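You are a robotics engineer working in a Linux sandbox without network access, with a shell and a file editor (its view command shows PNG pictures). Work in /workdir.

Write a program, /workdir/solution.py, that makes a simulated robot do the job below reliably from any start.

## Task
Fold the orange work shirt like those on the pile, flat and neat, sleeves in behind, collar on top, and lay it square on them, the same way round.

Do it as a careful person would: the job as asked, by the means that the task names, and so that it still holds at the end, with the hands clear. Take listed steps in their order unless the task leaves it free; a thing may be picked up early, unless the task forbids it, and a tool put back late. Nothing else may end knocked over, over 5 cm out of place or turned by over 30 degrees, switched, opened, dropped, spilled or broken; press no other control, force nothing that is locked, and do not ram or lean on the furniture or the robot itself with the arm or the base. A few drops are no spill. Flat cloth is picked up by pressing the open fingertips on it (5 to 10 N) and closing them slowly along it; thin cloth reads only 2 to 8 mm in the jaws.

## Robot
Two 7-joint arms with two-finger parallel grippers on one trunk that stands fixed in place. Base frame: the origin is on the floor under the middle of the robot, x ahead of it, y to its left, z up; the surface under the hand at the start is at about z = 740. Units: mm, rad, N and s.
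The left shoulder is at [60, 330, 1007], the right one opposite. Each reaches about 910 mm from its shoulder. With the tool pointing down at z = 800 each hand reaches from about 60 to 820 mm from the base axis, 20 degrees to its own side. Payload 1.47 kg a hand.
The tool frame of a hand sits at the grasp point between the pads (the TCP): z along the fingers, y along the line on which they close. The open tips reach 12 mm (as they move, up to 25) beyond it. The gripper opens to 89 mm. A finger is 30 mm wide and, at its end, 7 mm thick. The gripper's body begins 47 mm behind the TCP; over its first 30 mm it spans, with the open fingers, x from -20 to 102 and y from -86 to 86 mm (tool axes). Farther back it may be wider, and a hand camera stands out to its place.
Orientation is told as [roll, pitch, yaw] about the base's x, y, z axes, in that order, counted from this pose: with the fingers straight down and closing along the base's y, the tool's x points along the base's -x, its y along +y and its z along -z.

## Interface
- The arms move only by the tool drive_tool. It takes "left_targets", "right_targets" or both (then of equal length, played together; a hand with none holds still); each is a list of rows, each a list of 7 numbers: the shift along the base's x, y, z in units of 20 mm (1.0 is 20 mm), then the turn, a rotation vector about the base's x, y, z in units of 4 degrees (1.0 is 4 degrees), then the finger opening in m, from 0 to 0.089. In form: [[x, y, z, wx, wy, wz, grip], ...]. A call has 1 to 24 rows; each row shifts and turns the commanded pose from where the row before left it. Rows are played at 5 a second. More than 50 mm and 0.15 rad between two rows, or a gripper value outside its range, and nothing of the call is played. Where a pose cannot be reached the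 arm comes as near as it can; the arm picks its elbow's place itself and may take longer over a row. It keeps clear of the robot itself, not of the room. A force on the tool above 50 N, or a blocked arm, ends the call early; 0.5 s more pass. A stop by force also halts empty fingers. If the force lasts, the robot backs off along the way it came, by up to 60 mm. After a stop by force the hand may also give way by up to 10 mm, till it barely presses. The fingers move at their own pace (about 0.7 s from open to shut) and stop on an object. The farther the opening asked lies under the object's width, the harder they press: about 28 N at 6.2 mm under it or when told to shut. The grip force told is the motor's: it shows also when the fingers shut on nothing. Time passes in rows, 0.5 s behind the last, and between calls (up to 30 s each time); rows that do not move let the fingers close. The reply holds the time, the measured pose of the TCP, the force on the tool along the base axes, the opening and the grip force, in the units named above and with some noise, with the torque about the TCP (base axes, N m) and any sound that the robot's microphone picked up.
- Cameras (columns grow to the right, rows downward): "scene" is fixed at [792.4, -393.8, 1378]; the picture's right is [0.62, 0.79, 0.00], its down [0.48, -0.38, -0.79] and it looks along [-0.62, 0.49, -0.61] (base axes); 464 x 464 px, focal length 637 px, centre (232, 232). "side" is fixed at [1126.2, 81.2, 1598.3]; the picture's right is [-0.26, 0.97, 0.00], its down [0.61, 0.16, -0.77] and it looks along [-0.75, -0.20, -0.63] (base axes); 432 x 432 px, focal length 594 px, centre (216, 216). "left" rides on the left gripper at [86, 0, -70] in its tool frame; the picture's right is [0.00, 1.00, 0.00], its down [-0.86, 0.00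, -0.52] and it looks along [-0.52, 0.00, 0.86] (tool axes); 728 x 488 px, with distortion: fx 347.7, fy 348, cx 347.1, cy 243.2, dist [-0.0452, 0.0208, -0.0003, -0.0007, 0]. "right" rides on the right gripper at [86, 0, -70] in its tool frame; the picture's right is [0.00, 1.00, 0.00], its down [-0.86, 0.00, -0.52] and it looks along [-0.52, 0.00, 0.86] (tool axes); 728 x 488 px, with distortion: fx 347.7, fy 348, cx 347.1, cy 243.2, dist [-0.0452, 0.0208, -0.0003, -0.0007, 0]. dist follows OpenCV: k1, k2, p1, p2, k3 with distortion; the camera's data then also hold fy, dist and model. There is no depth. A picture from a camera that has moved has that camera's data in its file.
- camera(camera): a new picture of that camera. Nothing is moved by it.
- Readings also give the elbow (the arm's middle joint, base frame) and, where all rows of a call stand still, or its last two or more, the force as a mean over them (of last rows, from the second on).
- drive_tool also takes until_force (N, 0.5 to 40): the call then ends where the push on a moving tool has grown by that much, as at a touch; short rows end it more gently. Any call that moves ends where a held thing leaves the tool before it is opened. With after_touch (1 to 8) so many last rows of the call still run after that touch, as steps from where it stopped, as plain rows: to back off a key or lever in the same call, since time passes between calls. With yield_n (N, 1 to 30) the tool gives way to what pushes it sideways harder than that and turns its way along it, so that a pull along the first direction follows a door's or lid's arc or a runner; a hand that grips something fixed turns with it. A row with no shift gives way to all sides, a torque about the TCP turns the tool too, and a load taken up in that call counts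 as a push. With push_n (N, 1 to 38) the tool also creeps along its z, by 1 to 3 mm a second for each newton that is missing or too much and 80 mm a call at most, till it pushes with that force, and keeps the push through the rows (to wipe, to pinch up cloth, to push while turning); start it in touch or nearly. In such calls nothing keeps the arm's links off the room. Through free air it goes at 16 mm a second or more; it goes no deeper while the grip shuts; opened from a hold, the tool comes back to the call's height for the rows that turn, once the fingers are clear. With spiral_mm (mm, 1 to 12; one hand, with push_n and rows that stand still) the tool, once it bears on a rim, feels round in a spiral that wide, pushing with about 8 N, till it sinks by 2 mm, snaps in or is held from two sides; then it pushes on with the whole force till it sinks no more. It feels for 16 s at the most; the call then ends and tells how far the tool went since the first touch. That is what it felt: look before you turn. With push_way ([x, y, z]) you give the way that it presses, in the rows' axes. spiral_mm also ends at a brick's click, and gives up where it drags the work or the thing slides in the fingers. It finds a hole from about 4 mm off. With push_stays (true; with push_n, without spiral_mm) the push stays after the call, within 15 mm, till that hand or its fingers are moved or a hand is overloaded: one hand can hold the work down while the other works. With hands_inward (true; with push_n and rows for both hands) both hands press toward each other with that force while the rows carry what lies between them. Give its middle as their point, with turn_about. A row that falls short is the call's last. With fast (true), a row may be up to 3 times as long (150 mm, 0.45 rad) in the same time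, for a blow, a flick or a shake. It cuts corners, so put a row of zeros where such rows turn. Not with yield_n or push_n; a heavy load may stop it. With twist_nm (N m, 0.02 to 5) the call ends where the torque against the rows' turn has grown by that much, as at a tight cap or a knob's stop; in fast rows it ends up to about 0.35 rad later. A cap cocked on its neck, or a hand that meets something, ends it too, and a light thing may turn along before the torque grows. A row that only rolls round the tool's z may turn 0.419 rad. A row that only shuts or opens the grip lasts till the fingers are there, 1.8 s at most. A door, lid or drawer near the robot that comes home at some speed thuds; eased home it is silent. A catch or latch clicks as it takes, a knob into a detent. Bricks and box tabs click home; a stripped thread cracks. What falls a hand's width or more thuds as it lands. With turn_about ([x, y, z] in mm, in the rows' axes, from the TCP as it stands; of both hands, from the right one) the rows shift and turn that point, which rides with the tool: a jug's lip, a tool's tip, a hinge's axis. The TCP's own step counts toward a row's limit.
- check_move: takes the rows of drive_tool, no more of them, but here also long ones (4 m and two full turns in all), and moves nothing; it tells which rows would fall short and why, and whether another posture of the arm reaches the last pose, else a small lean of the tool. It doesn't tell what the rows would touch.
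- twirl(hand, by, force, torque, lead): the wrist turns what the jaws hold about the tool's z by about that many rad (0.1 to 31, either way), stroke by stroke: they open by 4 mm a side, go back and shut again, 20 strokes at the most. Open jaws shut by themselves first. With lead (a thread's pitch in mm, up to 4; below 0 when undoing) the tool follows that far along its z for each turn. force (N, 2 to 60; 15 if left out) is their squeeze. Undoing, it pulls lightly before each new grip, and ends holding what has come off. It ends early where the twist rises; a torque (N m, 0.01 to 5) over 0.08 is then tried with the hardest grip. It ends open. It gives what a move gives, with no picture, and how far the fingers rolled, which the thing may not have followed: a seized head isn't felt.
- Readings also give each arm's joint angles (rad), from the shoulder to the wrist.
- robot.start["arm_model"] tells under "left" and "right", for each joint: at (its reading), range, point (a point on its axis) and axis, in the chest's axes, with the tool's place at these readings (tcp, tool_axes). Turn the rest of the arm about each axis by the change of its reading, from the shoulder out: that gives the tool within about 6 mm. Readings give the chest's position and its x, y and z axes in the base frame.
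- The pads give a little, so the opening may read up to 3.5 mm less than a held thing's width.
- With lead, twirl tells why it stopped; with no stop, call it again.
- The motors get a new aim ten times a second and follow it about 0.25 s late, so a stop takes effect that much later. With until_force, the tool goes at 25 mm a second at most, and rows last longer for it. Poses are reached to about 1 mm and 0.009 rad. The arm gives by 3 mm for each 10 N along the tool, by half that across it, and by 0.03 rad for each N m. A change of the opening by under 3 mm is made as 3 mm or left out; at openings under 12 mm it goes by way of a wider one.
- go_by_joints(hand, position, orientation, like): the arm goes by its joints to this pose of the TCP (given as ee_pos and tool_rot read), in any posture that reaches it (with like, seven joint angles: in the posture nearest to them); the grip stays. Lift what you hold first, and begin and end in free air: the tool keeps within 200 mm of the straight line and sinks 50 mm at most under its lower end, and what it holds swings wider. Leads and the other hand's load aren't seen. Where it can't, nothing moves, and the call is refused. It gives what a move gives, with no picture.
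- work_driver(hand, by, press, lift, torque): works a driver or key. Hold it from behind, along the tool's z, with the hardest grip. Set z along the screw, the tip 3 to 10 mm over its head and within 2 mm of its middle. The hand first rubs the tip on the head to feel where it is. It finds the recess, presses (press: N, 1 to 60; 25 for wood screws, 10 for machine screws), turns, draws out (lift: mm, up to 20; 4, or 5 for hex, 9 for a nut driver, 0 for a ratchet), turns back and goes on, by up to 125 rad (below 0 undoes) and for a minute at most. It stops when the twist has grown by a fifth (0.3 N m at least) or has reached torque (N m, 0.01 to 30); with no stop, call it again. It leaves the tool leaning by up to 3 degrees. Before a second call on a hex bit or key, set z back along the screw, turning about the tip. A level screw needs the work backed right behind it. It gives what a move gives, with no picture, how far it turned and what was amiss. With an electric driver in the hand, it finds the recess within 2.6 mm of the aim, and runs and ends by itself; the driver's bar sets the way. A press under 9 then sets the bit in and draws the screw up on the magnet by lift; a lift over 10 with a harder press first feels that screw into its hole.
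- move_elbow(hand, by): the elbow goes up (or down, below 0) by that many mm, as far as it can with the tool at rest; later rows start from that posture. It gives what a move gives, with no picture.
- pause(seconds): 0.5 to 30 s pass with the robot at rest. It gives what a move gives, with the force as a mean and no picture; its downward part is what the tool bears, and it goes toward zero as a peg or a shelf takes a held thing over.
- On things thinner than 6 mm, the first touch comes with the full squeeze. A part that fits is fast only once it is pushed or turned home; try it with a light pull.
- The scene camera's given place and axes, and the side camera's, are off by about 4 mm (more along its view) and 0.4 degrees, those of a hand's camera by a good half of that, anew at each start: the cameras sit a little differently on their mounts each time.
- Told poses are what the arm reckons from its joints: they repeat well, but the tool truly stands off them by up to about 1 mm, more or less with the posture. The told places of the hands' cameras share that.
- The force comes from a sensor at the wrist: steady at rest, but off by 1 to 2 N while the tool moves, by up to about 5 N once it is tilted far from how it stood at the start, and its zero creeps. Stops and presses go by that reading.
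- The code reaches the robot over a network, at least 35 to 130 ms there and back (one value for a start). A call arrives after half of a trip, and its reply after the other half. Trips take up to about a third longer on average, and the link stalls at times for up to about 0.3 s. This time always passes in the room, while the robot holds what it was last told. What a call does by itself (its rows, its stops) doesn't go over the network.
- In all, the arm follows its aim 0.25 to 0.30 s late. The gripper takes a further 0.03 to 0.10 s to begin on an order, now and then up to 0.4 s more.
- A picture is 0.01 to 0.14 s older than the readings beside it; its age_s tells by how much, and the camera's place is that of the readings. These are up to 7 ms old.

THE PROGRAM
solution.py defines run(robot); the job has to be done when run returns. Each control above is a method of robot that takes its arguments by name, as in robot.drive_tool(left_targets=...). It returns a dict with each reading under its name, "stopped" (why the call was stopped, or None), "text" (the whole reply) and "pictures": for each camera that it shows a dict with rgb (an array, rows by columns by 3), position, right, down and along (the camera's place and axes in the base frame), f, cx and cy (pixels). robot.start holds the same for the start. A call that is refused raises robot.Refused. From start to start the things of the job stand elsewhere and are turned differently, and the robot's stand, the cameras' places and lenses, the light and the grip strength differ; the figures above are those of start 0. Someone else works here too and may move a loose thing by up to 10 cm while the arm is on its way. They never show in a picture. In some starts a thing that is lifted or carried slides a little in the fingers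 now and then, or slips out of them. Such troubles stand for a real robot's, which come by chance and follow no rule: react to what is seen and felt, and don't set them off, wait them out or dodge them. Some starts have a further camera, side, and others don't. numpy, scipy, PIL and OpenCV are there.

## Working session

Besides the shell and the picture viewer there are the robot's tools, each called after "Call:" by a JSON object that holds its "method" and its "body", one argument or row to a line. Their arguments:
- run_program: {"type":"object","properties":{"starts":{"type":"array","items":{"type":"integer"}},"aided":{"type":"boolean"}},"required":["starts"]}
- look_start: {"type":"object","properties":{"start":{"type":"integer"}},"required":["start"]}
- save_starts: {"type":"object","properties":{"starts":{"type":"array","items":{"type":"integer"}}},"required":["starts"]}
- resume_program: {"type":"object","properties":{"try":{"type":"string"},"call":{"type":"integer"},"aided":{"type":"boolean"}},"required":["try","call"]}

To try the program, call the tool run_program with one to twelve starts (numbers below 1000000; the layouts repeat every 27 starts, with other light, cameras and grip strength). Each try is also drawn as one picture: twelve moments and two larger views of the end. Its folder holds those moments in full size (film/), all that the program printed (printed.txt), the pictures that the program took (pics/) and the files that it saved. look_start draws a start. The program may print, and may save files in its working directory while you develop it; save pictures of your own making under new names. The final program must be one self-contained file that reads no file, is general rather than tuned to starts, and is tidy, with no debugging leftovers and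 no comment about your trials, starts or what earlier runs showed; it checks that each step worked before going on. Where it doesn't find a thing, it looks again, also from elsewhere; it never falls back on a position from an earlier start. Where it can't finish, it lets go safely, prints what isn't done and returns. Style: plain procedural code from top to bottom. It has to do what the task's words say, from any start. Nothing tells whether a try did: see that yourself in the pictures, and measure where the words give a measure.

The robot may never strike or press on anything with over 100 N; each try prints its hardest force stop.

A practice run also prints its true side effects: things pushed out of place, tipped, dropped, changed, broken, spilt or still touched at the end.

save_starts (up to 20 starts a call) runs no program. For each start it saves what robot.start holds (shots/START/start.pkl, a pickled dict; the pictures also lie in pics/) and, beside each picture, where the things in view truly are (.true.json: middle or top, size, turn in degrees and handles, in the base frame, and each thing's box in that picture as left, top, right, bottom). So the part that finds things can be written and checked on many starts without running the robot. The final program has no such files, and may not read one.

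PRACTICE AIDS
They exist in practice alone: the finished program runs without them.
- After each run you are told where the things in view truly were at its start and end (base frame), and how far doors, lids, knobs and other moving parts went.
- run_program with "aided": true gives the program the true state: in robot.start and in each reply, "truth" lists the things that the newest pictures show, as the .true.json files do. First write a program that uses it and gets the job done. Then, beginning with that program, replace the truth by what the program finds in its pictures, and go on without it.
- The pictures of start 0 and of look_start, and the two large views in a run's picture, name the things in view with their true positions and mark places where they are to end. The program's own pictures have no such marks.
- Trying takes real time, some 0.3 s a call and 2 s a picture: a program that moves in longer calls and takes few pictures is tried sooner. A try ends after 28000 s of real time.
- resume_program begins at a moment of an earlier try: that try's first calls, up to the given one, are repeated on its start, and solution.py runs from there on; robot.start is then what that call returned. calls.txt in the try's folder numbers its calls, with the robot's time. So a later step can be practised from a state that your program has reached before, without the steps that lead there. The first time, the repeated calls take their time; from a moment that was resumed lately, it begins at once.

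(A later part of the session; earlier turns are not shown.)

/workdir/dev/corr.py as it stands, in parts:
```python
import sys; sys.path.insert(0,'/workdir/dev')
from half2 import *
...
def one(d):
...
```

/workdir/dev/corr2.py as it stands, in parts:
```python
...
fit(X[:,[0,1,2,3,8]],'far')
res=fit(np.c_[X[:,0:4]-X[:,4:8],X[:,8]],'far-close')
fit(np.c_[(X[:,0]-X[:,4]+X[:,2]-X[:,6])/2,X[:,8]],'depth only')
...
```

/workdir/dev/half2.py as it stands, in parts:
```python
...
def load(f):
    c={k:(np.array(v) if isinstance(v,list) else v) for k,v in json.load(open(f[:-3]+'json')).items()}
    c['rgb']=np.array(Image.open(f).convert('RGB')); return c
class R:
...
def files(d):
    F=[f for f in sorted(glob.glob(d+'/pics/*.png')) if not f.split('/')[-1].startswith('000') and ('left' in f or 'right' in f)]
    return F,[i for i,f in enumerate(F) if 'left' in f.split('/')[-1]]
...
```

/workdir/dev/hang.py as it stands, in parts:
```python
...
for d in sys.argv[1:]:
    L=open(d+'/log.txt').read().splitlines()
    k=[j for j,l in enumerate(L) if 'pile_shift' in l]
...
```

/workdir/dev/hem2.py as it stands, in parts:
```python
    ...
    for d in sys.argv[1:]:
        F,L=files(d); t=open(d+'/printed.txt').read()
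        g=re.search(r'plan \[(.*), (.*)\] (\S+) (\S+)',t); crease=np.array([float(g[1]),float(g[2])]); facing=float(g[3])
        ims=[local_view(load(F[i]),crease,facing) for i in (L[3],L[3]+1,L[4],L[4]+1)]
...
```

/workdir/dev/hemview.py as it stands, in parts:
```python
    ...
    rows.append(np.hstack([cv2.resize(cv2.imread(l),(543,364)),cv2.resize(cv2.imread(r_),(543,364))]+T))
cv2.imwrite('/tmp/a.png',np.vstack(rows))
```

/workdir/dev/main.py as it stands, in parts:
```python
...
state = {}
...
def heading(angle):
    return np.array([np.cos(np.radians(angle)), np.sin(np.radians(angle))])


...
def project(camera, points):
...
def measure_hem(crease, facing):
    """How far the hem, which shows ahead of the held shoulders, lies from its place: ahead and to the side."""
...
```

```bash
cd /workdir && python3 - <<'E'
import sys; sys.path.insert(0,'/workdir/dev')
import corr,glob,numpy as np,re
from half2 import *
np.set_printoptions(precision=1,suppress=True,linewidth=200)
mean=np.array([105.6,166.2,198.5,-154.5,105.4,165.6,199.,-156.5])
corr.half=lambda d:(None,None,None,None); m.measure_half=lambda k:(None,0,None)
print('far L(ahead,left) R(ahead,left) | close L R')
ims=[]
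for d in sorted(glob.glob('runs/058_*')):
    n,lay,v=corr.one(d)
    F,L=files(d); t=open(d+'/printed.txt').read()
    g=re.search(r'plan \[(.*), (.*)\] (\S+) (\S+)',t); crease=np.array([float(g[1]),float(g[2])]); facing=float(g[3])
    r=R(); r.cams={'left':load(F[L[3]])}; m.state['robot']=r
    print(n.ljust(17),v[:4]-mean[:4],v[4:8]-mean[4:],'far-close',v[:4]-v[4:8],'hem',m.measure_hem(crease,facing).round())
    if n[4:] in ('start27012','start27017','start789121','start2008'):
        row=[]
        for k,h in enumerate(m.HANDS):
            c=load(F[L[2]+k]); log=open(d+'/log.txt').read()
            sp=eval(re.search(r'find_shoulders -> (.*)',log)[1]); xy=np.array(sp[0][h],float); yaw=sp[1]
            a,b=np.meshgrid(np.arange(60,-90,-.5),np.arange(90,-90,-.5),indexing='ij')
            P=xy+a[...,None]*m.heading(yaw)+b[...,None]*m.heading(yaw+90)
            u,vv=m.project(c,np.dstack([P,np.full(a.shape,745)])); o=cv2.remap(c['rgb'][...,::-1].copy(),u,vv,cv2.INTER_CUBIC)
            for s in (-1,1): cv2.rectangle(o,(180+s*45,120-30),(180+s*59,120+30),(255,0,0),1)
            cv2.putText(o,n[4:],(5,15),0,.5,(255,0,0),1); row.append(o)
        ims.append(np.hstack(row))
cv2.imwrite('/tmp/a.png',np.vstack([np.hstack(ims[:2]),np.hstack(ims[2:])]))
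E
```

```text
far L(ahead,left) R(ahead,left) | close L R
058_start2008     [ 1.2  1.8 -3.5  0.7] [ 2.6  3.1 -0.6 -2.6] far-close [-1.2 -0.7 -3.4  5.2] hem [-10. -13.]
058_start2022     [ 2.4 -0.7  1.8 -2.1] [ 2.7 -0.3  1.3  1.5] far-close [-0.1  0.2 -0.  -1.6] hem [18. -7.]
058_start27001    [ 0.4 -1.5  1.5 -0.3] [ 0.6  2.1  1.3 -1.1] far-close [-0.1 -3.  -0.3  2.7] hem [18. 29.]
058_start27010    [-1.4  6.4  0.9  0.2] [-2.   4.1  2.   0.4] far-close [ 0.9  2.9 -1.6  1.8] hem [ 4. 15.]
058_start27012    [-0.4  3.5  0.2 -4.8] [-0.3  2.2  0.4 -1.3] far-close [ 0.1  1.9 -0.6 -1.5] hem [ 67. 104.]
058_start27017    [-2.7 -3.5 -3.2 -3.6] [-1.6 -2.7 -0.5 -1.7] far-close [-0.9 -0.2 -3.2  0.1] hem [-4.  7.]
058_start27025    [ 0.4 -1.2  0.5  0.6] [-1.5  0.  -1.7  0.6] far-close [ 2.2 -0.6  1.7  1.9] hem [-8.  9.]
058_start456791   [ 0.2 -0.4 -0.5 -2.6] [-1.1 -1.4  0.7 -2.4] far-close [ 1.5  1.6 -1.7  1.8] hem [ 4. 21.]
058_start5408     [ 1.7 -4.4  0.7  0.1] [ 0.  -4.9  1.9 -0.5] far-close [ 1.8  1.  -1.6  2.6] hem [-6.  8.]
058_start5423     [ 4.5  3.3 -2.8  1.6] [-2.   2.5 -3.1  3.6] far-close [ 6.7  1.4 -0.2  0. ] hem [-1.  6.]
058_start789121   [-4.5  2.9 -4.8  0.4] [-3.1  0.1 -3.3  0.2] far-close [-1.1  3.4 -2.   2.2] hem [-22.  -1.]
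058_start891233   [ 3.8 -4.2 -0.2 -1.3] [ 3.8 -2.   0.2 -0.7] far-close [ 0.1 -1.6 -0.9  1.4] hem [ 14. -10.]
```

View /tmp/a.png

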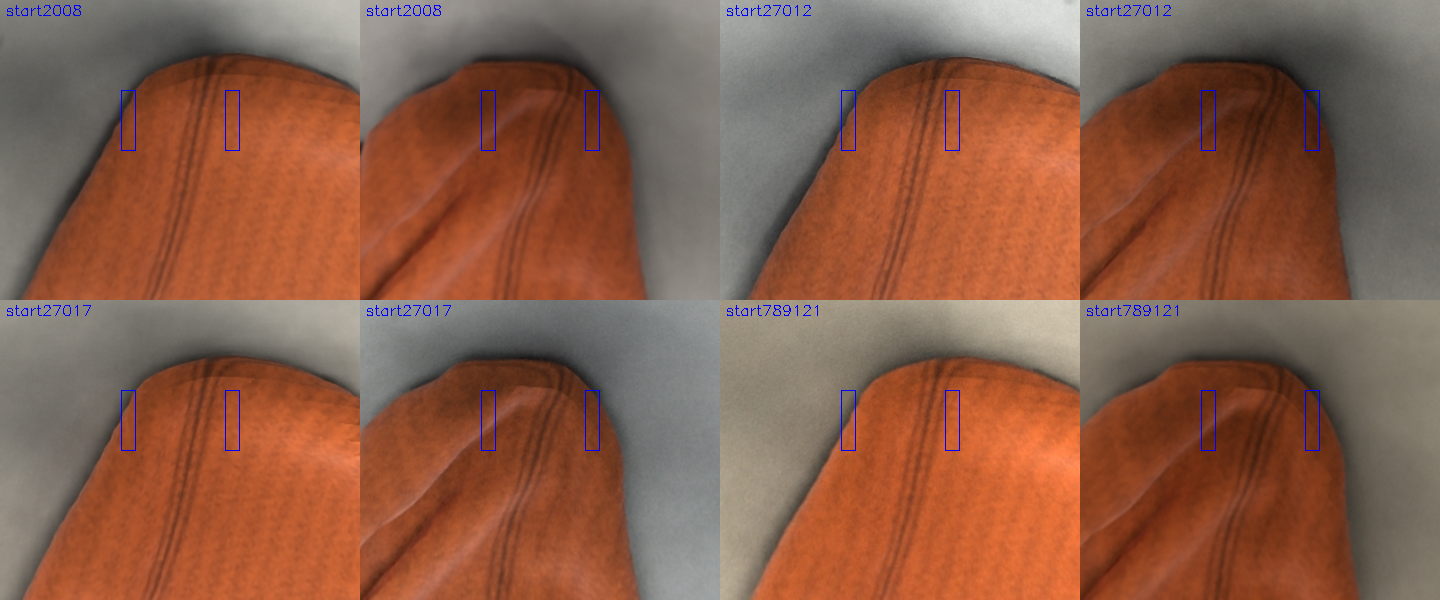

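```bash
cd /workdir && ls dev && wc -l dev/main.py dev/main_054.py && diff dev/main_054.py dev/main.py
```

```text
clear.py
corr.py
corr2.py
corr3.py
corr4.py
dur.py
e1.py
e10.py
e11.py
e12.py
e13.py
e14.py
e15.py
e2.py
e3.py
e4.py
e5.py
e6.py
e7.py
e8.py
e9.py
fin.py
fin2.py
geo.py
half.py
half2.py
hang.py
hem2.py
hemview.py
j.py
j2.py
kin.py
lib.py
lib0.py
main.py
main_020.py
main_030.py
main_035.py
main_040.py
main_042.py
main_043.py
main_046.py
main_050.py
main_051.py
main_054.py
mk_relay.py
pic.py
reg.py
reg2.py
sheet.py
show.py
st.py
t_arms.py
t_collar.py
t_hem.py
t_look.py
t_push.py
t_repinch.py
t_shake.py
t_side.py
t_stop.py
t_stop2.py
t_stop3.py
t_stop4.py
tab.py
tips.py
v.sh
wrap.py
x_hem.py
  666 dev/main.py
  646 dev/main_054.py
 1312 total
23a24
> HEM = (280.0, 240.0)    # the corner of the hem half, from the middle of the crease
367a369,378
> def measure_hem(crease, facing):
>     """How far the hem, which shows ahead of the held shoulders, lies from its place: ahead and to the side."""
>     cloth = ndimage.binary_opening(orange(top_view(["left"], TABLE)[0]), iterations=2)
>     local = (GRID[cloth] - crease) @ np.array([heading(facing), heading(facing + 90)]).T
>     local = local[local[:, 0] < HEM[0] + 130]
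>     ahead = local[np.abs(local[:, 1]) < 40, 0].max(initial=0)
>     corner = local[local[:, 0] > ahead - 70, 1].max(initial=0)
>     return np.array([ahead, corner]) - HEM
> 
> 
491,493c502,513
<     move(laying(-340, 1272, gap, 0, -20, 40), laying(-140, 1230, gap, 0, -45, 40), laying(-5, turning + 30, gap, 0, -55, 40),
<          laying(0, turning, gap, 0, -55, 15), laying(-72, turning - 60, gap, 10, -25, 30),
<          laying(180 - length, 860, gap, 55, 55, 30), rest=1)
---
>     way = [laying(-415, 1372, gap, 0, 0, 40), laying(-340, 1272, gap, 0, -20, 40), laying(-140, 1230, gap, 0, -45, 40),
>            laying(-5, turning + 30, gap, 0, -55, 40), laying(0, turning, gap, 0, -55, 15), laying(-72, turning - 60, gap, 10, -25, 30),
>            laying(-125, 897, gap, 34, 17, 30)]
>     for again in (False, True, True):
>         if again:
>             move(*way[-2::-1], rest=8)
>         move(*way[1:])
>         hem_off = measure_hem(crease, facing)
>         if np.abs(hem_off).max() < 35:
>             break
>     collar = length + np.clip(hem_off[0], -30, 15)      # the collar follows the hem, but leaves room for the pile
>     move(laying(180 - collar, 860, gap, 55, 55, 30), rest=1)
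497,498c517,518
<     move(laying(128 - length, 810, taut, 55, 55, 25), laying(105 - length, 775, taut, 55, 55, 25),
<          laying(103 - length, 764, gap, 40, 40, 25))
---
>     move(laying(128 - collar, 810, taut, 55, 55, 25), laying(105 - collar, 775, taut, 55, 55, 25),
>          laying(103 - collar, 764, gap, 40, 40, 25))
```

```bash
cd /workdir && cat dev/main.py
```

```text
"""Folds the orange work shirt and lays it on the pile of folded ones.

1. The shirt is lifted by its shoulders and laid down in an S, so that its lower half lies behind the upper one.
2. The pile is slid to where both hands reach over it.
3. The shirt is lifted by one side's fold line and laid on the pile in an S, so that both sleeves go behind.
4. The pile is slid back to its place.

Lengths are in mm, angles in degrees, both in the base frame.
"""
import cv2
import numpy as np
from scipy import ndimage, signal
from scipy.spatial.transform import Rotation as Rot

HANDS = ("left", "right")
SHOULDER = {"left": np.array([60.0, 330.0, 1007.0]), "right": np.array([60.0, -330.0, 1007.0])}
TIP = 25.0              # shut fingertips beyond the TCP
OPEN = 0.089
TABLE = 740.0
PILE_TOP = 791.0
PILE_HALF_WIDTH = 143.0
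SHIRT_LENGTH = 660.0    # collar half and hem half together, as seen from above
COLLAR_WIDTH = 148.0
HEM = (280.0, 240.0)    # the corner of the hem half, from the middle of the crease
TWO_LAYERS, FOUR_LAYERS = 1.5, 5.3      # the least that they read in the jaws

CELL = 2.0              # the view from above is a grid of such cells
GRID = np.stack(np.meshgrid(np.arange(1100, 0, -CELL), np.arange(900, -1100, -CELL), indexing="ij"), -1).astype(np.float32)

state = {}


class Unfinished(Exception):
    pass


# ---------------------------------------------------------------- geometry

def unit(v):
    return np.asarray(v, float) / np.linalg.norm(v)


def heading(angle):
    return np.array([np.cos(np.radians(angle)), np.sin(np.radians(angle))])


def angle_of(v):
    return np.degrees(np.arctan2(v[1], v[0]))


def left_of(v):
    return np.array([-v[1], v[0]])


def at(xy, z):
    return np.array([xy[0], xy[1], z], float)


def tool(yaw, lean=0.0, toward=0.0):
    """The hand camera on the side of the heading yaw, the fingers leaning to the heading toward."""
    return Rot.from_rotvec(np.radians(lean) * at(heading(toward - 90), 0)) * Rot.from_euler("z", 180 + yaw, degrees=True)


def fingers(turn):
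    return turn.apply([0, 0, -1])


def reaches(hand, tip, way):
    """Whether the wrist gets there, from its offsets behind the TCP and the length of the arm."""
    wrist = tip - (TIP + 249) * way - SHOULDER[hand]
    return np.hypot(np.linalg.norm(wrist - (wrist @ way) * way) - 76, wrist @ way) < 629


def in_reach(hand, tip, turn):
    """The pose, leaning as much farther from the shoulder as the reach asks."""
    axis = unit(np.cross(fingers(turn), tip - SHOULDER[hand]))
    for more in np.radians(np.arange(91)):
        leaning = Rot.from_rotvec(more * axis) * turn
        if reaches(hand, tip, fingers(leaning)):
            break
    return tip, leaning


def holding(hand, tip, yaw, lean=0.0, toward=0.0):
    return in_reach(hand, tip, tool(yaw, lean, toward))


def leans(hand, tip, yaw):
    """The leans that reach the place with both fingertips at one height."""
    return [lean for lean in range(-20, 56) if reaches(hand, tip, fingers(tool(yaw, lean, yaw)))]


def level(hand, tip, yaw, lean=0.0):
    possible = leans(hand, tip, yaw)
    if not possible:
        raise Unfinished("a place is out of the %s hand's reach" % hand)
    return tool(yaw, min(possible, key=lambda other: abs(other - lean)), yaw)


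# ---------------------------------------------------------------- moving

def command(name, **arguments):
    """A call that is refused or broken off leaves the robot somewhere on its way, so the robot is read anew."""
    try:
        state["reply"] = getattr(state["robot"], name)(**arguments)
    except state["robot"].Refused:
        state["reply"] = state["robot"].pause(seconds=0.5)


def pose(hand):
    """The place of the fingertips and the turn of the tool."""
    turn = Rot.from_euler("xyz", state["reply"][hand + "_tool_rot"])
    return np.array(state["reply"][hand + "_ee_pos"]) + TIP * fingers(turn), turn


def place(hand):
    return pose(hand)[0]


def shifted(hand, by):
    tip, turn = pose(hand)
    return in_reach(hand, tip + by, turn)


def width(hand):
    return state["reply"][hand + "_width"]


def lacking(least):
    """The hands that have less cloth between their fingers than they should."""
    return [hand for hand in HANDS if width(hand) < least[hand]]


def carrying():
    return all(state["grip"][hand] == 0 and width(hand) > TWO_LAYERS and place(hand)[2] > PILE_TOP + 100 for hand in HANDS)


def rows_along(hand, path):
    tip, turn = pose(hand)
    tcp, rows = tip - TIP * fingers(turn), []
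    for next_tip, next_turn, grip in path:
        shift, spin = next_tip - TIP * fingers(next_turn) - tcp, (next_turn * turn.inv()).as_rotvec()
        shift *= min(1, 49 / max(np.linalg.norm(shift), 1))
        spin *= min(1, 0.147 / max(np.linalg.norm(spin), 0.01))
        rows.append([float(v) for v in (*shift / 20, *np.degrees(spin) / 4, grip)])
        tcp, turn = tcp + shift, Rot.from_rotvec(spin) * turn
    return rows


def play(paths, **options):
    """Plays a list of (fingertips, turn, grip) for each hand, and tells whether the hands got through it.

    Where an arm falls behind, or carried cloth tugs, the rest is played in short pieces.
    """
    count, first, setbacks = len(next(iter(paths.values()))), 0, 0
    while first < count and setbacks < 4:
        last = min(first + (4 if setbacks else 12), count)
        targets = {hand + "_targets": rows_along(hand, path[first:last]) for hand, path in paths.items()}
        command("drive_tool", **targets, **options)
        state["grip"].update({hand: path[last - 1][2] for hand, path in paths.items()})
        if state["reply"]["stopped"] and not carrying():
            return False
        off = [max(np.linalg.norm(place(hand) - path[k][0]) for hand, path in paths.items()) for k in range(first, last)]
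        if off[-1] > 12 and not options:
            setbacks, last = setbacks + 1, first + int(np.argmin(off)) + 1
        first = last
    return first == count and off[-1] < 40


def travel(*legs, rest=0, **options):
    """A leg gives (fingertips, turn, grip) for some hands, None to keep one, and may give a row's "step"."""
    hands = [hand for hand in HANDS if any(hand in leg for leg in legs)]
    now = {hand: (*pose(hand), state["grip"][hand]) for hand in hands}
    paths = {hand: [] for hand in hands}
    for leg in legs:
        goal = {hand: [old if new is None else new for old, new in zip(now[hand], (*leg.get(hand, ()), None, None, None))]
                for hand in hands}
        spins = {hand: (goal[hand][1] * now[hand][1].inv()).as_rotvec() for hand in hands}
        count = int(np.ceil(max(max(np.linalg.norm(goal[hand][0] - now[hand][0]) / leg.get("step", 44),
                                    np.linalg.norm(spins[hand]) / 0.13, 1) for hand in hands)))
        for hand in hands:
            (tip, turn, _), (end, _, grip) = now[hand], goal[hand]
            paths[hand] += [(tip + (end - tip) * k / count, Rot.from_rotvec(spins[hand] * k / count) * turn, grip)
                            for k in range(1, count + 1)]
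        now = goal
    return play({hand: path + path[-1:] * rest for hand, path in paths.items()}, **options)


def move(*legs, rest=0):
    if not travel(*legs, rest=rest):
        raise Unfinished("a move failed: " + (state["reply"]["stopped"] or "an arm fell short"))


def get_ready():
    """Raises both hands, their cameras ahead and looking straight down."""
    waiting = {"left": [450, 250, 1300], "right": [450, -250, 1300]}
    for hand in HANDS * 2:
        if hand in waiting:
            command("go_by_joints", hand=hand, position=waiting[hand], orientation=tool(0, 31).as_euler("xyz").tolist(),
                    like=[0.29, -0.49, 0, 1.73, -0.15, 1.38, 0.28])
            if np.linalg.norm(place(hand) - waiting[hand]) < TIP + 15:
                del waiting[hand]
    if waiting:
        raise Unfinished("the hands could not be raised")


# ---------------------------------------------------------------- handling cloth

def press(hands, grips, force):
    play({hand: [(*pose(hand), grip) for grip in grips] for hand in hands}, push_n=force, push_way=[0, 0, -1])


def pinch(hands, opening, force):
    """Presses the open fingertips on the cloth below them and closes them slowly."""
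    travel({hand: (at(place(hand), TABLE + 18), None, opening) for hand in hands} | {"step": 25})
    press(hands, [opening] * 4 + list(np.arange(opening - 0.007, 0.011, -0.007)), force)
    press(hands, [0.0] * 2, force)


def unpinch(hands, opening):
    """Opens the fingers along the cloth, which smooths it again, and lifts them off."""
    press(hands, [*np.arange(0.014, opening, 0.007), opening, opening], 3)
    move({hand: (at(place(hand), TABLE + 25),) for hand in hands})


def span():
    return np.linalg.norm(place("left") - place("right"))


def tension():
    return (np.array(state["reply"]["right_force"]) - state["reply"]["left_force"]) @ unit(place("left") - place("right")) / 2


def stretch(force, most):
    """Draws the hands apart till the cloth between them pulls with about that force."""
    limit = span() + most
    while span() < limit - 4 and tension() < force - 0.6:
        more = min(np.clip((force - tension()) / 0.15, 6, 26), limit - span()) / 2 * unit(place("left") - place("right"))
        if not travel({"left": shifted("left", more), "right": shifted("right", -more)}, rest=1):
            break


def let_go():
    travel({hand: (None, None, 0.032) for hand in HANDS}, {hand: shifted(hand, [0, 0, 110]) for hand in HANDS})


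# ---------------------------------------------------------------- seeing

def project(camera, points):
    d = points - np.asarray(camera["position"])
    depth = d @ np.asarray(camera["along"])
    a, b = (d @ np.asarray(camera[axis]) / np.maximum(depth, 1.0) for axis in ("right", "down"))
    r2 = a * a + b * b
    k1, k2, p1, p2, k3 = camera.get("dist", np.zeros(5))
    gain = 1 + r2 * (k1 + r2 * (k2 + r2 * k3))
    u = camera["f"] * (a * gain + 2 * p1 * a * b + p2 * (r2 + 2 * a * a)) + camera["cx"]
    v = camera.get("fy", camera["f"]) * (b * gain + p1 * (r2 + 2 * b * b) + 2 * p2 * a * b) + camera["cy"]
    hidden = (depth < 1) | (r2 > 2.2)
    return np.where(hidden, -9, u).astype(np.float32), np.where(hidden, -9, v).astype(np.float32)


def clear_of_fingers(camera):
    clear = np.ones(camera["rgb"].shape[:2], np.uint8)
    for finger in ([(178, 296), (216, 296), (236, 366), (200, 488), (10, 488), (60, 428), (104, 412)],
                   [(524, 296), (488, 296), (468, 366), (506, 488), (700, 488), (646, 428), (600, 412)]):
        cv2.fillPoly(clear, [np.array(finger)], 0)
    return clear


def top_view(hands, z):
    """New pictures of these hands' cameras, drawn on the grid at height z, and the cells that they show."""
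    rgb = np.zeros((*GRID.shape[:2], 3), np.uint8)
    best = np.full(GRID.shape[:2], np.inf, np.float32)
    for hand in hands:
        camera = state["robot"].camera(camera=hand)["pictures"][hand]
        u, v = project(camera, np.dstack([GRID, np.full(GRID.shape[:2], z, np.float32)]))
        slant = np.linalg.norm(GRID - camera["position"][:2], axis=-1) / (camera["position"][2] - z)
        take = (cv2.remap(clear_of_fingers(camera), u, v, cv2.INTER_NEAREST) > 0) & (slant < best)
        rgb[take] = cv2.remap(camera["rgb"], u, v, cv2.INTER_LINEAR, borderMode=cv2.BORDER_REPLICATE)[take]
        best[take] = slant[take]
    return rgb, np.isfinite(best)


def orange(rgb):
    r, g, b = np.moveaxis(rgb.astype(np.float32), -1, 0)
    strength = (r - b) / np.maximum(r, 1)
    likely = (strength > 0.4) & (r - g > 0.22 * r) & (r > 45)
    return likely & (strength > 0.66 * np.median(strength[likely])) if likely.any() else likely


def patches(rgb):
    labels, count = ndimage.label(ndimage.binary_opening(ndimage.binary_fill_holes(orange(rgb))))
    sizes = np.bincount(labels.ravel()) * CELL ** 2
    return [labels == k for k in range(1, count + 1) if sizes[k] > 30000]


def middle(mask):
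    return GRID[mask].mean(0).astype(float)


def outline(mask):
    contour = max(cv2.findContours(mask.astype(np.uint8), cv2.RETR_EXTERNAL, cv2.CHAIN_APPROX_NONE)[0], key=len)
    return GRID[contour[:, 0, 1], contour[:, 0, 0]].astype(float)


def extreme(points, way, band=3.0):
    reach = points @ unit(way)
    return points[reach > reach.max() - band].mean(0)


def look_from(spots, z):
    """Holds each hand's camera straight over its spot, 480 mm above the table."""
    move({hand: holding(hand, at(np.asarray(xy) - [40, 0], TABLE + 460), 0, 31) + (OPEN,) for hand, xy in spots.items()})
    return top_view(spots, z)


def mismatch(mask, spots, z, radius, slack):
    """The area around the hands' spots in which new pictures differ from the mask by more than the slack."""
    rgb, seen = top_view(spots, z)
    cloth = orange(rgb)
    inside, outside = (ndimage.distance_transform_edt(side) * CELL for side in (mask, ~mask))
    near = np.any([np.linalg.norm(GRID - xy, axis=-1) < radius for xy in spots.values()], axis=0)
    wrong = seen & near & np.where(cloth, outside > slack, (inside > 10) & (inside < 45))
    return ndimage.binary_opening(wrong).sum() * CELL ** 2


def find_both():
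    """The masks of the loose shirt and of the pile, which lies to its right."""
    for spots in ({"left": (520, 200), "right": (520, -260)}, {"left": (600, 80), "right": (600, -420)},
                  {"left": (430, 330), "right": (480, -520)}):
        found = sorted(patches(look_from(spots, TABLE + 5)[0]), key=lambda mask: -middle(mask)[1])
        if len(found) >= 2:
            return found[0], found[-1]
    raise Unfinished("the shirt and the pile were not both found")


def find_pile():
    """The middle, turn, length and mask of the pile, seen from straight above."""
    for shift in ((0, 0), (-60, -90), (-60, 90)):
        spot = state["pile"] + shift
        found = patches(look_from({"right": spot}, state["top"])[0])
        if not found:
            continue
        mask = min(found, key=lambda other: np.linalg.norm(middle(other) - state["pile"]))
        edge = outline(mask)
        turn = (cv2.minAreaRect(edge.astype(np.float32))[2] + 45) % 90 - 45
        axes = np.array([heading(turn), heading(turn + 90)])
        low, high = (edge @ axes.T).min(0), (edge @ axes.T).max(0)
        state["pile"] = (low + high) / 2 @ axes
        if np.linalg.norm(state["pile"] - spot) < 130:
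            return state["pile"] - state["overhang"], turn, (high - low)[0], mask
    raise Unfinished("the pile was not found")


def find_shoulders(mask):
    """Grip places on the two tips of the far edge, and the heading from hem to collar."""
    edge = outline(mask)
    hull = cv2.convexHull(edge.astype(np.float32))[:, 0].astype(float)
    sides = []
    for a, b in zip(hull, np.roll(hull, -1, 0)):
        out = left_of(unit(b - a))
        out *= np.sign(out @ (a - edge.mean(0)))
        sides.append((np.linalg.norm(b - a) * (out[0] > 0.5), out))
    out = max(sides, key=lambda side: side[0])[1]
    ways = {hand: unit(out + side * 0.75 * left_of(out)) for hand, side in zip(HANDS, (1, -1))}
    return {hand: extreme(edge, way) - 24 * way for hand, way in ways.items()}, angle_of(out)


def measure_hem(crease, facing):
    """How far the hem, which shows ahead of the held shoulders, lies from its place: ahead and to the side."""
    cloth = ndimage.binary_opening(orange(top_view(["left"], TABLE)[0]), iterations=2)
    local = (GRID[cloth] - crease) @ np.array([heading(facing), heading(facing + 90)]).T
    local = local[local[:, 0] < HEM[0] + 130]
    ahead = local[np.abs(local[:, 1]) < 40, 0].max(initial=0)
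    corner = local[local[:, 0] > ahead - 70, 1].max(initial=0)
    return np.array([ahead, corner]) - HEM


def measure_half(mask):
    """The halved shirt, collar to the right: grip places on the fold line of its far side, its length, and what is amiss."""
    edge = outline(mask)
    corner = extreme(edge, heading(60))
    crease = edge[(edge[:, 0] < corner[0] - 30) & (edge[:, 0] > corner[0] - 380) & (edge[:, 1] > corner[1] - 70)]
    if len(crease) < 140:
        return None, 0, "it has no straight fold"
    inward = -unit([1, np.polyfit(crease[:, 0], crease[:, 1], 1)[0]])
    up = left_of(inward)
    corner = corner + (crease.mean(0) - corner) @ up * up
    local = (edge - corner) @ np.array([up, inward]).T
    sides = [local[np.abs(local[:, 1] - centre) < 62] for centre in (168, 168 + COLLAR_WIDTH)]
    far, near = (extreme(side, [1, tilt], 2) for side, tilt in zip(sides, (-0.1, 0.1)))
    if abs(near[1] - far[1] - COLLAR_WIDTH) > 25 or abs(near[0] - far[0]) > 30:
        return None, 0, "its collar does not lie flat"
    line = far[1] - 68
    shoulder = local[np.abs(local[:, 1] - line) < 3, 0].max()
    depth = min(SHIRT_LENGTH - far[0], shoulder) - 31
    # With both grips about equally far along the crease it hangs plumb, and so lands square on the pile.
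    return {"left": corner + 25 * up + (line - 12) * inward, "right": corner + depth * up + line * inward}, far[0], None


def find_half():
    """The halved shirt's mask, the grip places on it and its length."""
    fault = "it was not found"
    for spots in ({"left": (595, 295), "right": (595, 0)}, {"left": (520, 400), "right": (520, -40)}):
        found = [mask for mask in patches(look_from(spots, TABLE + 12)[0]) if middle(mask)[1] > 0]
        if found:
            mask = max(found, key=np.sum)
            grips, length, fault = measure_half(mask)
            if not fault:
                return mask, grips, length
    raise Unfinished("the shirt is not well halved: " + fault)


def pile_shift(pile):
    """How far the pile has been moved, from the part of it that shows beside the hanging shirt."""
    rgb, seen = top_view(["right"], PILE_TOP)
    votes = np.where(orange(rgb), 1.0, -1.0) * (seen & (GRID[..., 1] < -60))
    cells = int(120 / CELL)
    fits = signal.correlate(np.pad(votes, cells), pile.astype(float), mode="valid", method="fft")
    shifts = CELL * (cells - np.stack(np.indices(fits.shape), -1))
    best = shifts.reshape(-1, 2)[np.argmax(fits * CELL ** 2 - 25 * np.linalg.norm(shifts, axis=-1))]
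    return best * (np.linalg.norm(best) > 20)


def measure_folded(mask, pile_outline, turn):
    """How far the outline lies beyond the pile's at each edge, the collar off its middle, and from one collar tip to the other."""
    axes = np.array([heading(turn), heading(turn + 90)])
    new, old = outline(mask) @ axes.T, pile_outline @ axes.T
    beyond = np.concatenate([old.min(0) - new.min(0), new.max(0) - old.max(0)])
    centre = (new[:, 1].min() + new[:, 1].max()) / 2
    points = [extreme(new[np.abs(new[:, 1] - centre - side * 70) < 45], [1, 0], 2) for side in (1, -1)]
    return beyond, (points[0][1] + points[1][1]) / 2 - centre, points[0] - points[1]


# ---------------------------------------------------------------- the steps

def abreast(centre, z, facing, gap, left=0.0, right=0.0, step=44):
    """A leg with the hands side by side; left and right tell how far their fingers lean ahead.

    The cloth hangs over the tips of fingers that lean back, so such a hand goes lower.
    A right hand that leans ahead also turns outward, which keeps its wrist clear of the left arm.
    """
    side, outward = gap / 2 * heading(facing + 90), facing - 0.2 * max(right, 0)
    return {"left": holding("left", at(centre + side, z), facing, left, facing),
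            "right": holding("right", at(centre - side, z + 0.42 * min(right, 0)), outward, right, outward), "step": step}


def take_hold(mask, spots, yaw, opening, least):
    """Pinches the cloth at the two spots and lifts it a little; False, with empty hands, if that fails."""
    move({hand: (at(xy, TABLE + 100), level(hand, at(xy, TABLE), yaw), OPEN) for hand, xy in spots.items()})
    if mismatch(mask, spots, TABLE + 10, 110, 20) > 1500:
        return False
    empty, between = HANDS, (spots["left"] + spots["right"]) / 2
    for force in (7, 9, 10):
        pinch(empty, opening, force)
        empty = lacking(least)
        if not empty:
            pinched = {hand: (place(hand) + [0, 0, 4],) for hand in HANDS}
            move({hand: (place(hand) + [-20, 0, 80],) for hand in HANDS}, rest=1)
            empty = lacking(least)
            if not empty:
                return True
            move(pinched | {"step": 25})
        unpinch(empty, opening)
        move({hand: (place(hand) + at(12 * unit(between - spots[hand]), 0),) for hand in empty})
    let_go()
    return False


def take_by_shoulders():
    for _ in range(4):
        shirt, _ = find_both()
        spots, yaw = find_shoulders(shirt)
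        if take_hold(shirt, spots, yaw, 0.045, dict.fromkeys(HANDS, TWO_LAYERS)):
            return yaw, outline(shirt)[:, 0].min()
    raise Unfinished("the shirt could not be taken by its shoulders")


def check_hanging():
    if lacking(dict.fromkeys(HANDS, TWO_LAYERS)):
        raise Unfinished("the shirt slipped out of a hand")


def lay_in_half(yaw, nearest, length):
    """Lays the hanging shirt down to the left, hem first, and comes back over it with the upper half.

    The table may end right at the nearest place where the shirt lay, so a shirt from far out is laid farther out.
    """
    centre, gap = (place("left") + place("right"))[:2] / 2, span() + 40
    farther = np.clip((nearest - 300) / 95, 0, 1)
    crease, facing = np.array([533 + 54 * farther, 326]), -90 - 6 * farther

    def laying(left_of_crease, z, gap, left, right, step):
        return abreast(crease - left_of_crease * heading(facing), z, facing, gap, left, right, step)

    move(abreast(centre - [50, 0], 975, yaw - 15, gap - 20), abreast(np.array([500, 0]), 1315, -55, gap),
         laying(-415, 1372, gap, 0, 0, 44), rest=1)
    command("move_elbow", hand="left", by=-25)      # swung outward, the left arm leaves room for the right wrist
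    stretch(tension() + 1.8, 35)
    check_hanging()
    gap, turning = span() - 5, TABLE + length - 94
    way = [laying(-415, 1372, gap, 0, 0, 40), laying(-340, 1272, gap, 0, -20, 40), laying(-140, 1230, gap, 0, -45, 40),
           laying(-5, turning + 30, gap, 0, -55, 40), laying(0, turning, gap, 0, -55, 15), laying(-72, turning - 60, gap, 10, -25, 30),
           laying(-125, 897, gap, 34, 17, 30)]
    for again in (False, True, True):
        if again:
            move(*way[-2::-1], rest=8)
        move(*way[1:])
        hem_off = measure_hem(crease, facing)
        if np.abs(hem_off).max() < 35:
            break
    collar = length + np.clip(hem_off[0], -30, 15)      # the collar follows the hem, but leaves room for the pile
    move(laying(180 - collar, 860, gap, 55, 55, 30), rest=1)
    # Taut shoulders and leaning fingers hold the collar up, which else would catch on the hem and roll under.
    stretch(tension() + 4.2, 60)
    taut = span()
    move(laying(128 - collar, 810, taut, 55, 55, 25), laying(105 - collar, 775, taut, 55, 55, 25),
         laying(103 - collar, 764, gap, 40, 40, 25))
    let_go()


def plan_push(centre, turn, goal, goal_turn):
    """The way of the fingers, and how far ahead of the middle of the pile's side they push."""
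    way, mean = goal - centre, (turn + goal_turn) / 2
    way += 0.3 * (way @ heading(mean)) * heading(mean)      # the pile lags behind fingers that go aslant
    way[0] = np.clip(way[0], -0.45 * abs(way[1]), 0.45 * abs(way[1]))
    side = np.sign(way[1])
    slant = way @ heading(mean) / abs(way @ heading(mean + 90))
    steering = side * 180 ** 2 * np.radians(goal_turn - turn) / np.linalg.norm(way)
    outside = centre - side * (PILE_HALF_WIDTH + 60) * heading(turn + 90)
    for offset in np.arange(np.clip(steering - PILE_HALF_WIDTH * slant, -115, 115), -120, -5):
        if min(leans("right", at(outside + offset * heading(turn), TABLE), turn - side * 90), default=90) <= 15:
            return way, offset
    raise Unfinished("the pile's side is out of reach")


def slide_pile(centre, turn, goal, goal_turn, mask=None):
    """Pushes the pile sideways with the right hand's open fingertips, unless it no longer lies where it was seen."""
    way, offset = plan_push(centre, turn, goal, goal_turn)
    side = np.sign(way[1])

    def pushing(share, gap, rise=0.0, step=30):
        angle = turn + share * (goal_turn - turn)
        out = -side * heading(angle + 90)
        touch = at(centre + share * way + offset * heading(angle) + (PILE_HALF_WIDTH + gap) * out, TABLE + 4 + rise)
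        hand = level("right", touch + at(20 * out, 0), angle_of(out), -8)
        upright = -fingers(hand)[2]
        end = touch + 15 * at(upright * out, np.sqrt(max(0, 1 - upright ** 2)))
        return {"right": (end + (TIP - 13) * fingers(hand), hand, OPEN), "step": step}

    move(pushing(0, 35, 170, 44))
    if mask is not None and mismatch(mask, {"right": centre}, PILE_TOP, 235, 35) > 2500:
        return
    move(pushing(0, 35, 100, 40))
    if not travel(pushing(0, 35), until_force=8):
        move(pushing(0, 35, 170, 44))
        return
    state.setdefault("home", (centre, turn))
    for share in np.linspace(0, 1, int(np.linalg.norm(way) / 90) + 2)[1:]:
        move(pushing(share, 0))
        state["pile"] = centre + share * way
        if np.linalg.norm(state["reply"]["right_force"]) > 6:
            move(pushing(share, 8, 2))
    move(pushing(1, 25, 5), pushing(1, 25, 170, 44))


def fetch_pile():
    """Slides the pile next to the shirt, and tells how it lies there."""
    for _ in range(6):
        centre, turn, _, mask = find_pile()
        if centre[1] > -255:
            return centre, turn, mask
        slide_pile(centre, turn, np.array([np.clip(centre[0], 510, 560), -225]), np.clip(turn, -12, -3), mask)
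    raise Unfinished("the pile could not be slid within reach of both hands")


def return_pile():
    if "home" not in state:
        return
    home, home_turn = state["home"]
    for _ in range(5):
        centre, turn, _, _ = find_pile()
        if abs(centre[1] - home[1]) < 25:
            break
        slide_pile(centre, turn, home, home_turn)
    if np.linalg.norm(centre - home) > 45 or abs(turn - home_turn) > 25:
        raise Unfinished("the pile is not back in its place")


def take_by_side():
    for least in FOUR_LAYERS - np.array([0, 0.6, 0.6]):
        half, spots, length = find_half()
        yaw = angle_of(spots["right"] - spots["left"])
        nearer = [spots["right"] - [by, 0] for by in range(0, 20, 2)]
        spots["right"] = next((xy for xy in nearer if leans("right", at(xy, TABLE), yaw)), spots["right"])
        if take_hold(half, spots, yaw, 0.068, {"left": TWO_LAYERS, "right": least}):
            return yaw, length
    raise Unfinished("the halved shirt could not be taken by its side")


def lay_on_pile(yaw, length, centre, turn, pile):
    """Lays the hanging shirt on the pile to the right, sleeve first, and comes back over it; tells where that was."""
    between, gap = (place("left") + place("right"))[:2] / 2, span() + 3
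    ahead, across = heading(turn - 1.5), heading(turn + 88.5)

    def lifted(xy, z, angle):
        return {hand: holding(hand, at(xy + side * gap / 2 * heading(angle), z), angle) for hand, side in zip(HANDS, (-1, 1))}

    def over_pile(left, z, forward, lean, step):
        near = centre + (28 - length / 2 - 0.2 * turn + forward) * ahead + (left - 4) * across
        return {"left": holding("left", at(near, z), turn, lean, turn - 90),
                "right": holding("right", at(near + gap * ahead, z), turn), "step": step}

    move(lifted(between - [110, 12], 1105, yaw + 20), lifted(np.array([520, 110]), 1270, turn - 30),
         over_pile(270, 1292, 15, 10, 44), rest=1)
    command("move_elbow", hand="left", by=-40)      # from over the shoulder it would have to swing round too quickly
    stretch(2.2, 10)
    check_hanging()
    gap, shift = span() - 2, pile_shift(pile)
    centre = centre + shift
    move(*(over_pile(*leg) for leg in (
        (167, 1237, 20, 25, 44), (27, 1148, 19, 40, 44), (-63, 1078, 16, 52, 40), (-153, 1042, 13, 60, 33),
        (-212, 1055, 10, 66, 22), (-153, 1072, 7, 60, 30), (-78, 1018, 4, 50, 32), (77, 840, 1, 25, 35), (120, 815, 1, 15, 22))))
    let_go()
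    move({"left": holding("left", np.array([450.0, 300.0, 1200.0]), 0, 31)})
    return shift


def fold_onto_pile():
    state["pile"] = middle(find_both()[1]) + [0, 25]
    length = find_pile()[2]
    lay_in_half(*take_by_shoulders(), length)
    find_half()
    centre, turn, pile = fetch_pile()
    shift = lay_on_pile(*take_by_side(), centre, turn, pile)
    state["pile"], state["top"] = centre + shift, PILE_TOP + 18
    seen, _, _, folded = find_pile()
    state["overhang"] = np.clip(seen - centre - shift, -15, 15)
    beyond, collar_off, (collar_skew, collar_width) = measure_folded(folded, outline(pile) + shift, turn)
    if beyond.max() > 25:
        raise Unfinished("the shirt lies on the pile, but hangs over its edge")
    if abs(collar_off) > 25 or abs(collar_skew) > 15 or abs(collar_width - COLLAR_WIDTH) > 30:
        raise Unfinished("the shirt lies on the pile, but its collar is rumpled or off the middle")


def release():
    """Lays down what the hands still hold, and raises them."""
    def to_height(z):
        return {hand: holding(hand, at(place(hand), z(place(hand)[2])), angle_of(pose(hand)[1].apply([-1, 0, 0])))
                for hand in HANDS} | {"step": 30}

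    if 0 in state["grip"].values():
        travel(to_height(lambda now: min(now, PILE_TOP + 50)))
        let_go()
    travel(to_height(lambda now: max(now, TABLE + 250)))


def run(robot):
    state.update(robot=robot, reply=robot.start, grip=dict.fromkeys(HANDS, OPEN), top=PILE_TOP, overhang=0)
    for job, step in (("folding the shirt neatly onto the pile", fold_onto_pile), ("putting the pile back", return_pile)):
        try:
            get_ready()
            step()
        except (Unfinished, robot.Refused) as reason:
            print("Not done: %s (%s)" % (job, reason))
            release()
```

```bash
cd /workdir && cp dev/main_054.py solution.py && ls runs | tail -40 && for d in runs/05[5-9]_* runs/06*; do echo "== $d"; tail -n 12 $d/printed.txt | cut -c1-200; done 2>/dev/null | head -230
```

```text
053_start567899
053_start678917
053_start789121
053_start810005
053_start810007
053_start810009
053_start891233
053_start912349
054_start27001
054_start27003
054_start27005
054_start27008
054_start27010
054_start27012
054_start27014
054_start27017
054_start27019
054_start27021
054_start27023
054_start27025
055_start27017
055_start891233
056_start27017
057_start789121
058_start2008
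058_start2022
058_start27001
058_start27010
058_start27012
058_start27017
058_start27025
058_start456791
058_start5408
058_start5423
058_start789121
058_start891233
059_start27012
060_start27012
061_start27017
062_start789121
== runs/055_start27017
   measure_half -> [{'left': [714, 289], 'right': [675, 33]}, 345.5, None]
   measure_half -> [{'left': [715, 289], 'right': [676, 33]}, 345.3, None]
   pile_shift -> [0, 0]
   measure_folded -> [[-6, 1, 14, -2], -0.7, [-6, 146]]
== runs/055_start891233
   measure_half -> [{'left': [713, 308], 'right': [684, 58]}, 352.3, None]
   measure_half -> [{'left': [713, 307], 'right': [684, 56]}, 351.5, None]
   pile_shift -> [0, 0]
   measure_folded -> [[-2, 1, 14, 4], -3.0, [-2, 145]]
== runs/056_start27017
#1 d12 t=43.9/203 l[736, 220, 1193] F[-0.4, 0.1, -0.5] w4.8 J-0.5,0.7,1.2,1.0,-0.7,1.3,-1.2 r[354, 214, 1169] F[0.8, 0.0, -0.3] w4.0 J0.6,-0.0,0.4,1.8,0.6,0.7,2.2 
#2 d12 t=47.0/226 l[747, 262, 977] F[-0.6, 0.1, -0.2] w4.4 J-0.4,1.0,1.1,0.9,-0.7,1.5,-1.3 r[356, 264, 960] F[0.7, -0.2, -0.3] w4.0 J1.0,0.4,0.1,1.8,0.4,0.5,2.4 
#3 d10 t=49.5/244 l[746, 165, 875] F[-0.3, 0.1, 0.2] w4.4 J-0.5,1.4,1.3,1.0,-0.3,1.2,-1.5 r[349, 174, 882] F[0.6, 0.0, -0.5] w4.0 J1.2,0.9,-0.1,1.0,-0.2,1.7,2.9 
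== runs/057_start789121
#1 d12 t=42.1/267 l[717, 226, 1196] F[-0.4, 0.2, -0.8] w3.6 J-0.5,0.6,1.1,1.0,-0.7,1.4,-1.1 r[338, 206, 1170] F[0.8, 0.1, -0.5] w3.6 J0.5,-0.1,0.5,1.8,0.7,0.7,2.2 
#2 d12 t=45.0/295 l[726, 273, 979] F[-0.3, 0.3, -0.3] w3.6 J-0.4,1.0,1.0,0.9,-0.7,1.5,-1.2 r[340, 255, 962] F[0.5, 0.2, -0.4] w3.6 J0.9,0.3,0.2,1.8,0.4,0.5,2.4 
#3 d10 t=47.6/319 l[726, 170, 874] F[-0.1, 0.5, -0.5] w3.6 J-0.7,1.4,1.3,1.2,-0.4,1.1,-1.4 r[338, 164, 880] F[0.4, 0.2, -0.4] w3.6 J1.2,0.9,-0.1,0.9,-0.2,1.8,2.8 
== runs/058_start2008
plan [533.0, 326.0] -90.0 350.0
   measure_half -> [{'left': [700, 319], 'right': [674, 75]}, 359.7, None]
== runs/058_start2022
plan [533.0, 326.0] -90.0 354.0492959151691
   measure_half -> [{'left': [690, 310], 'right': [672, 58]}, 350.9, None]
== runs/058_start27001
plan [533.0, 326.0] -90.0 354.06230555619027
   measure_half -> [{'left': [686, 317], 'right': [668, 62]}, 349.1, None]
== runs/058_start27010
plan [533.0, 326.0] -90.0 356.0
   measure_half -> [{'left': [680, 321], 'right': [662, 83]}, 365.5, None]
== runs/058_start27012
plan [587.0, 326.0] -96.0 352.0
   measure_half -> [{'left': [708, 285], 'right': [690, 23]}, 330.5, None]
== runs/058_start27017
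plan [555.7368421052631, 326.0] -92.52631578947368 352.9235188423491
   measure_half -> [{'left': [704, 311], 'right': [678, 72]}, 364.4, None]
== runs/058_start27025
plan [552.3263157894737, 326.0] -92.14736842105263 354.2792016555327
   measure_half -> [{'left': [701, 321], 'right': [676, 77]}, 359.7, None]
== runs/058_start456791
plan [533.0, 326.0] -90.0 359.8671986052856
   measure_half -> [{'left': [673, 317], 'right': [663, 75]}, 362.2, None]
== runs/058_start5408
plan [577.3368421052631, 326.0] -94.92631578947369 355.33226607804625
   measure_half -> [{'left': [733, 302], 'right': [692, 57]}, 356.2, None]
== runs/058_start5423
plan [539.8210526315789, 326.0] -90.7578947368421 354.84687083605513
   measure_half -> [{'left': [679, 324], 'right': [660, 78]}, 357.3, None]
== runs/058_start789121
plan [533.0, 326.0] -90.0 356.66466108078674
   measure_half -> [{'left': [677, 327], 'right': [660, 103]}, 379.5, None]
== runs/058_start891233
plan [558.0105263157894, 326.0] -92.77894736842106 352.8385224673088
   measure_half -> [{'left': [706, 305], 'right': [676, 55]}, 353.2, None]
== runs/059_start27012
   measure_half -> [None, 0, 'it has no straight fold']
Traceback (most recent call last):
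  File "solution.py", line 787, in run
    find_half()
    ~~~~~~~~~^^
  File "solution.py", line 411, in find_half
    raise Unfinished("the shirt is not well halved: " + fault)
<run_path>.Unfinished: the shirt is not well halved: it has no straight fold
== runs/060_start27012
#5 p0 t=44.5/22 l[730, -95, 1375] F[-1.9, 0.1, -0.4] w3.5 J0.1,0.8,1.0,0.8,-1.2,0.4,-0.6 r[330, -71, 1395] F[1.9, -0.3, -0.5] w3.5 J0.5,-0.2,0.2,1.0,0.1,1.9,2.4 
{'left': [751.0, -108.0, 1372.0], 'right': [337.0, -64.0, 1372.0]}
== runs/061_start27017
#5 p0 t=42.4/32 l[716, -84, 1379] F[-2.1, 0.3, -0.5] w5.2 J0.1,0.7,1.1,0.8,-1.0,0.6,-0.7 r[331, -86, 1395] F[1.8, -0.1, -0.7] w4.4 J0.4,-0.2,0.2,1.0,0.1,1.9,2.3 
{'left': [736.0, -97.0, 1373.0], 'right': [338.0, -80.0, 1372.0]}
== runs/062_start789121
#5 p0 t=40.8/25 l[708, -76, 1379] F[-1.8, 0.1, -0.7] w3.6 J0.0,0.7,1.1,0.8,-1.0,0.7,-0.6 r[330, -94, 1396] F[2.0, -0.1, -0.8] w3.6 J0.3,-0.2,0.3,1.0,0.1,2.0,2.2 
{'left': [729.0, -89.0, 1372.0], 'right': [337.0, -89.0, 1372.0]}
```

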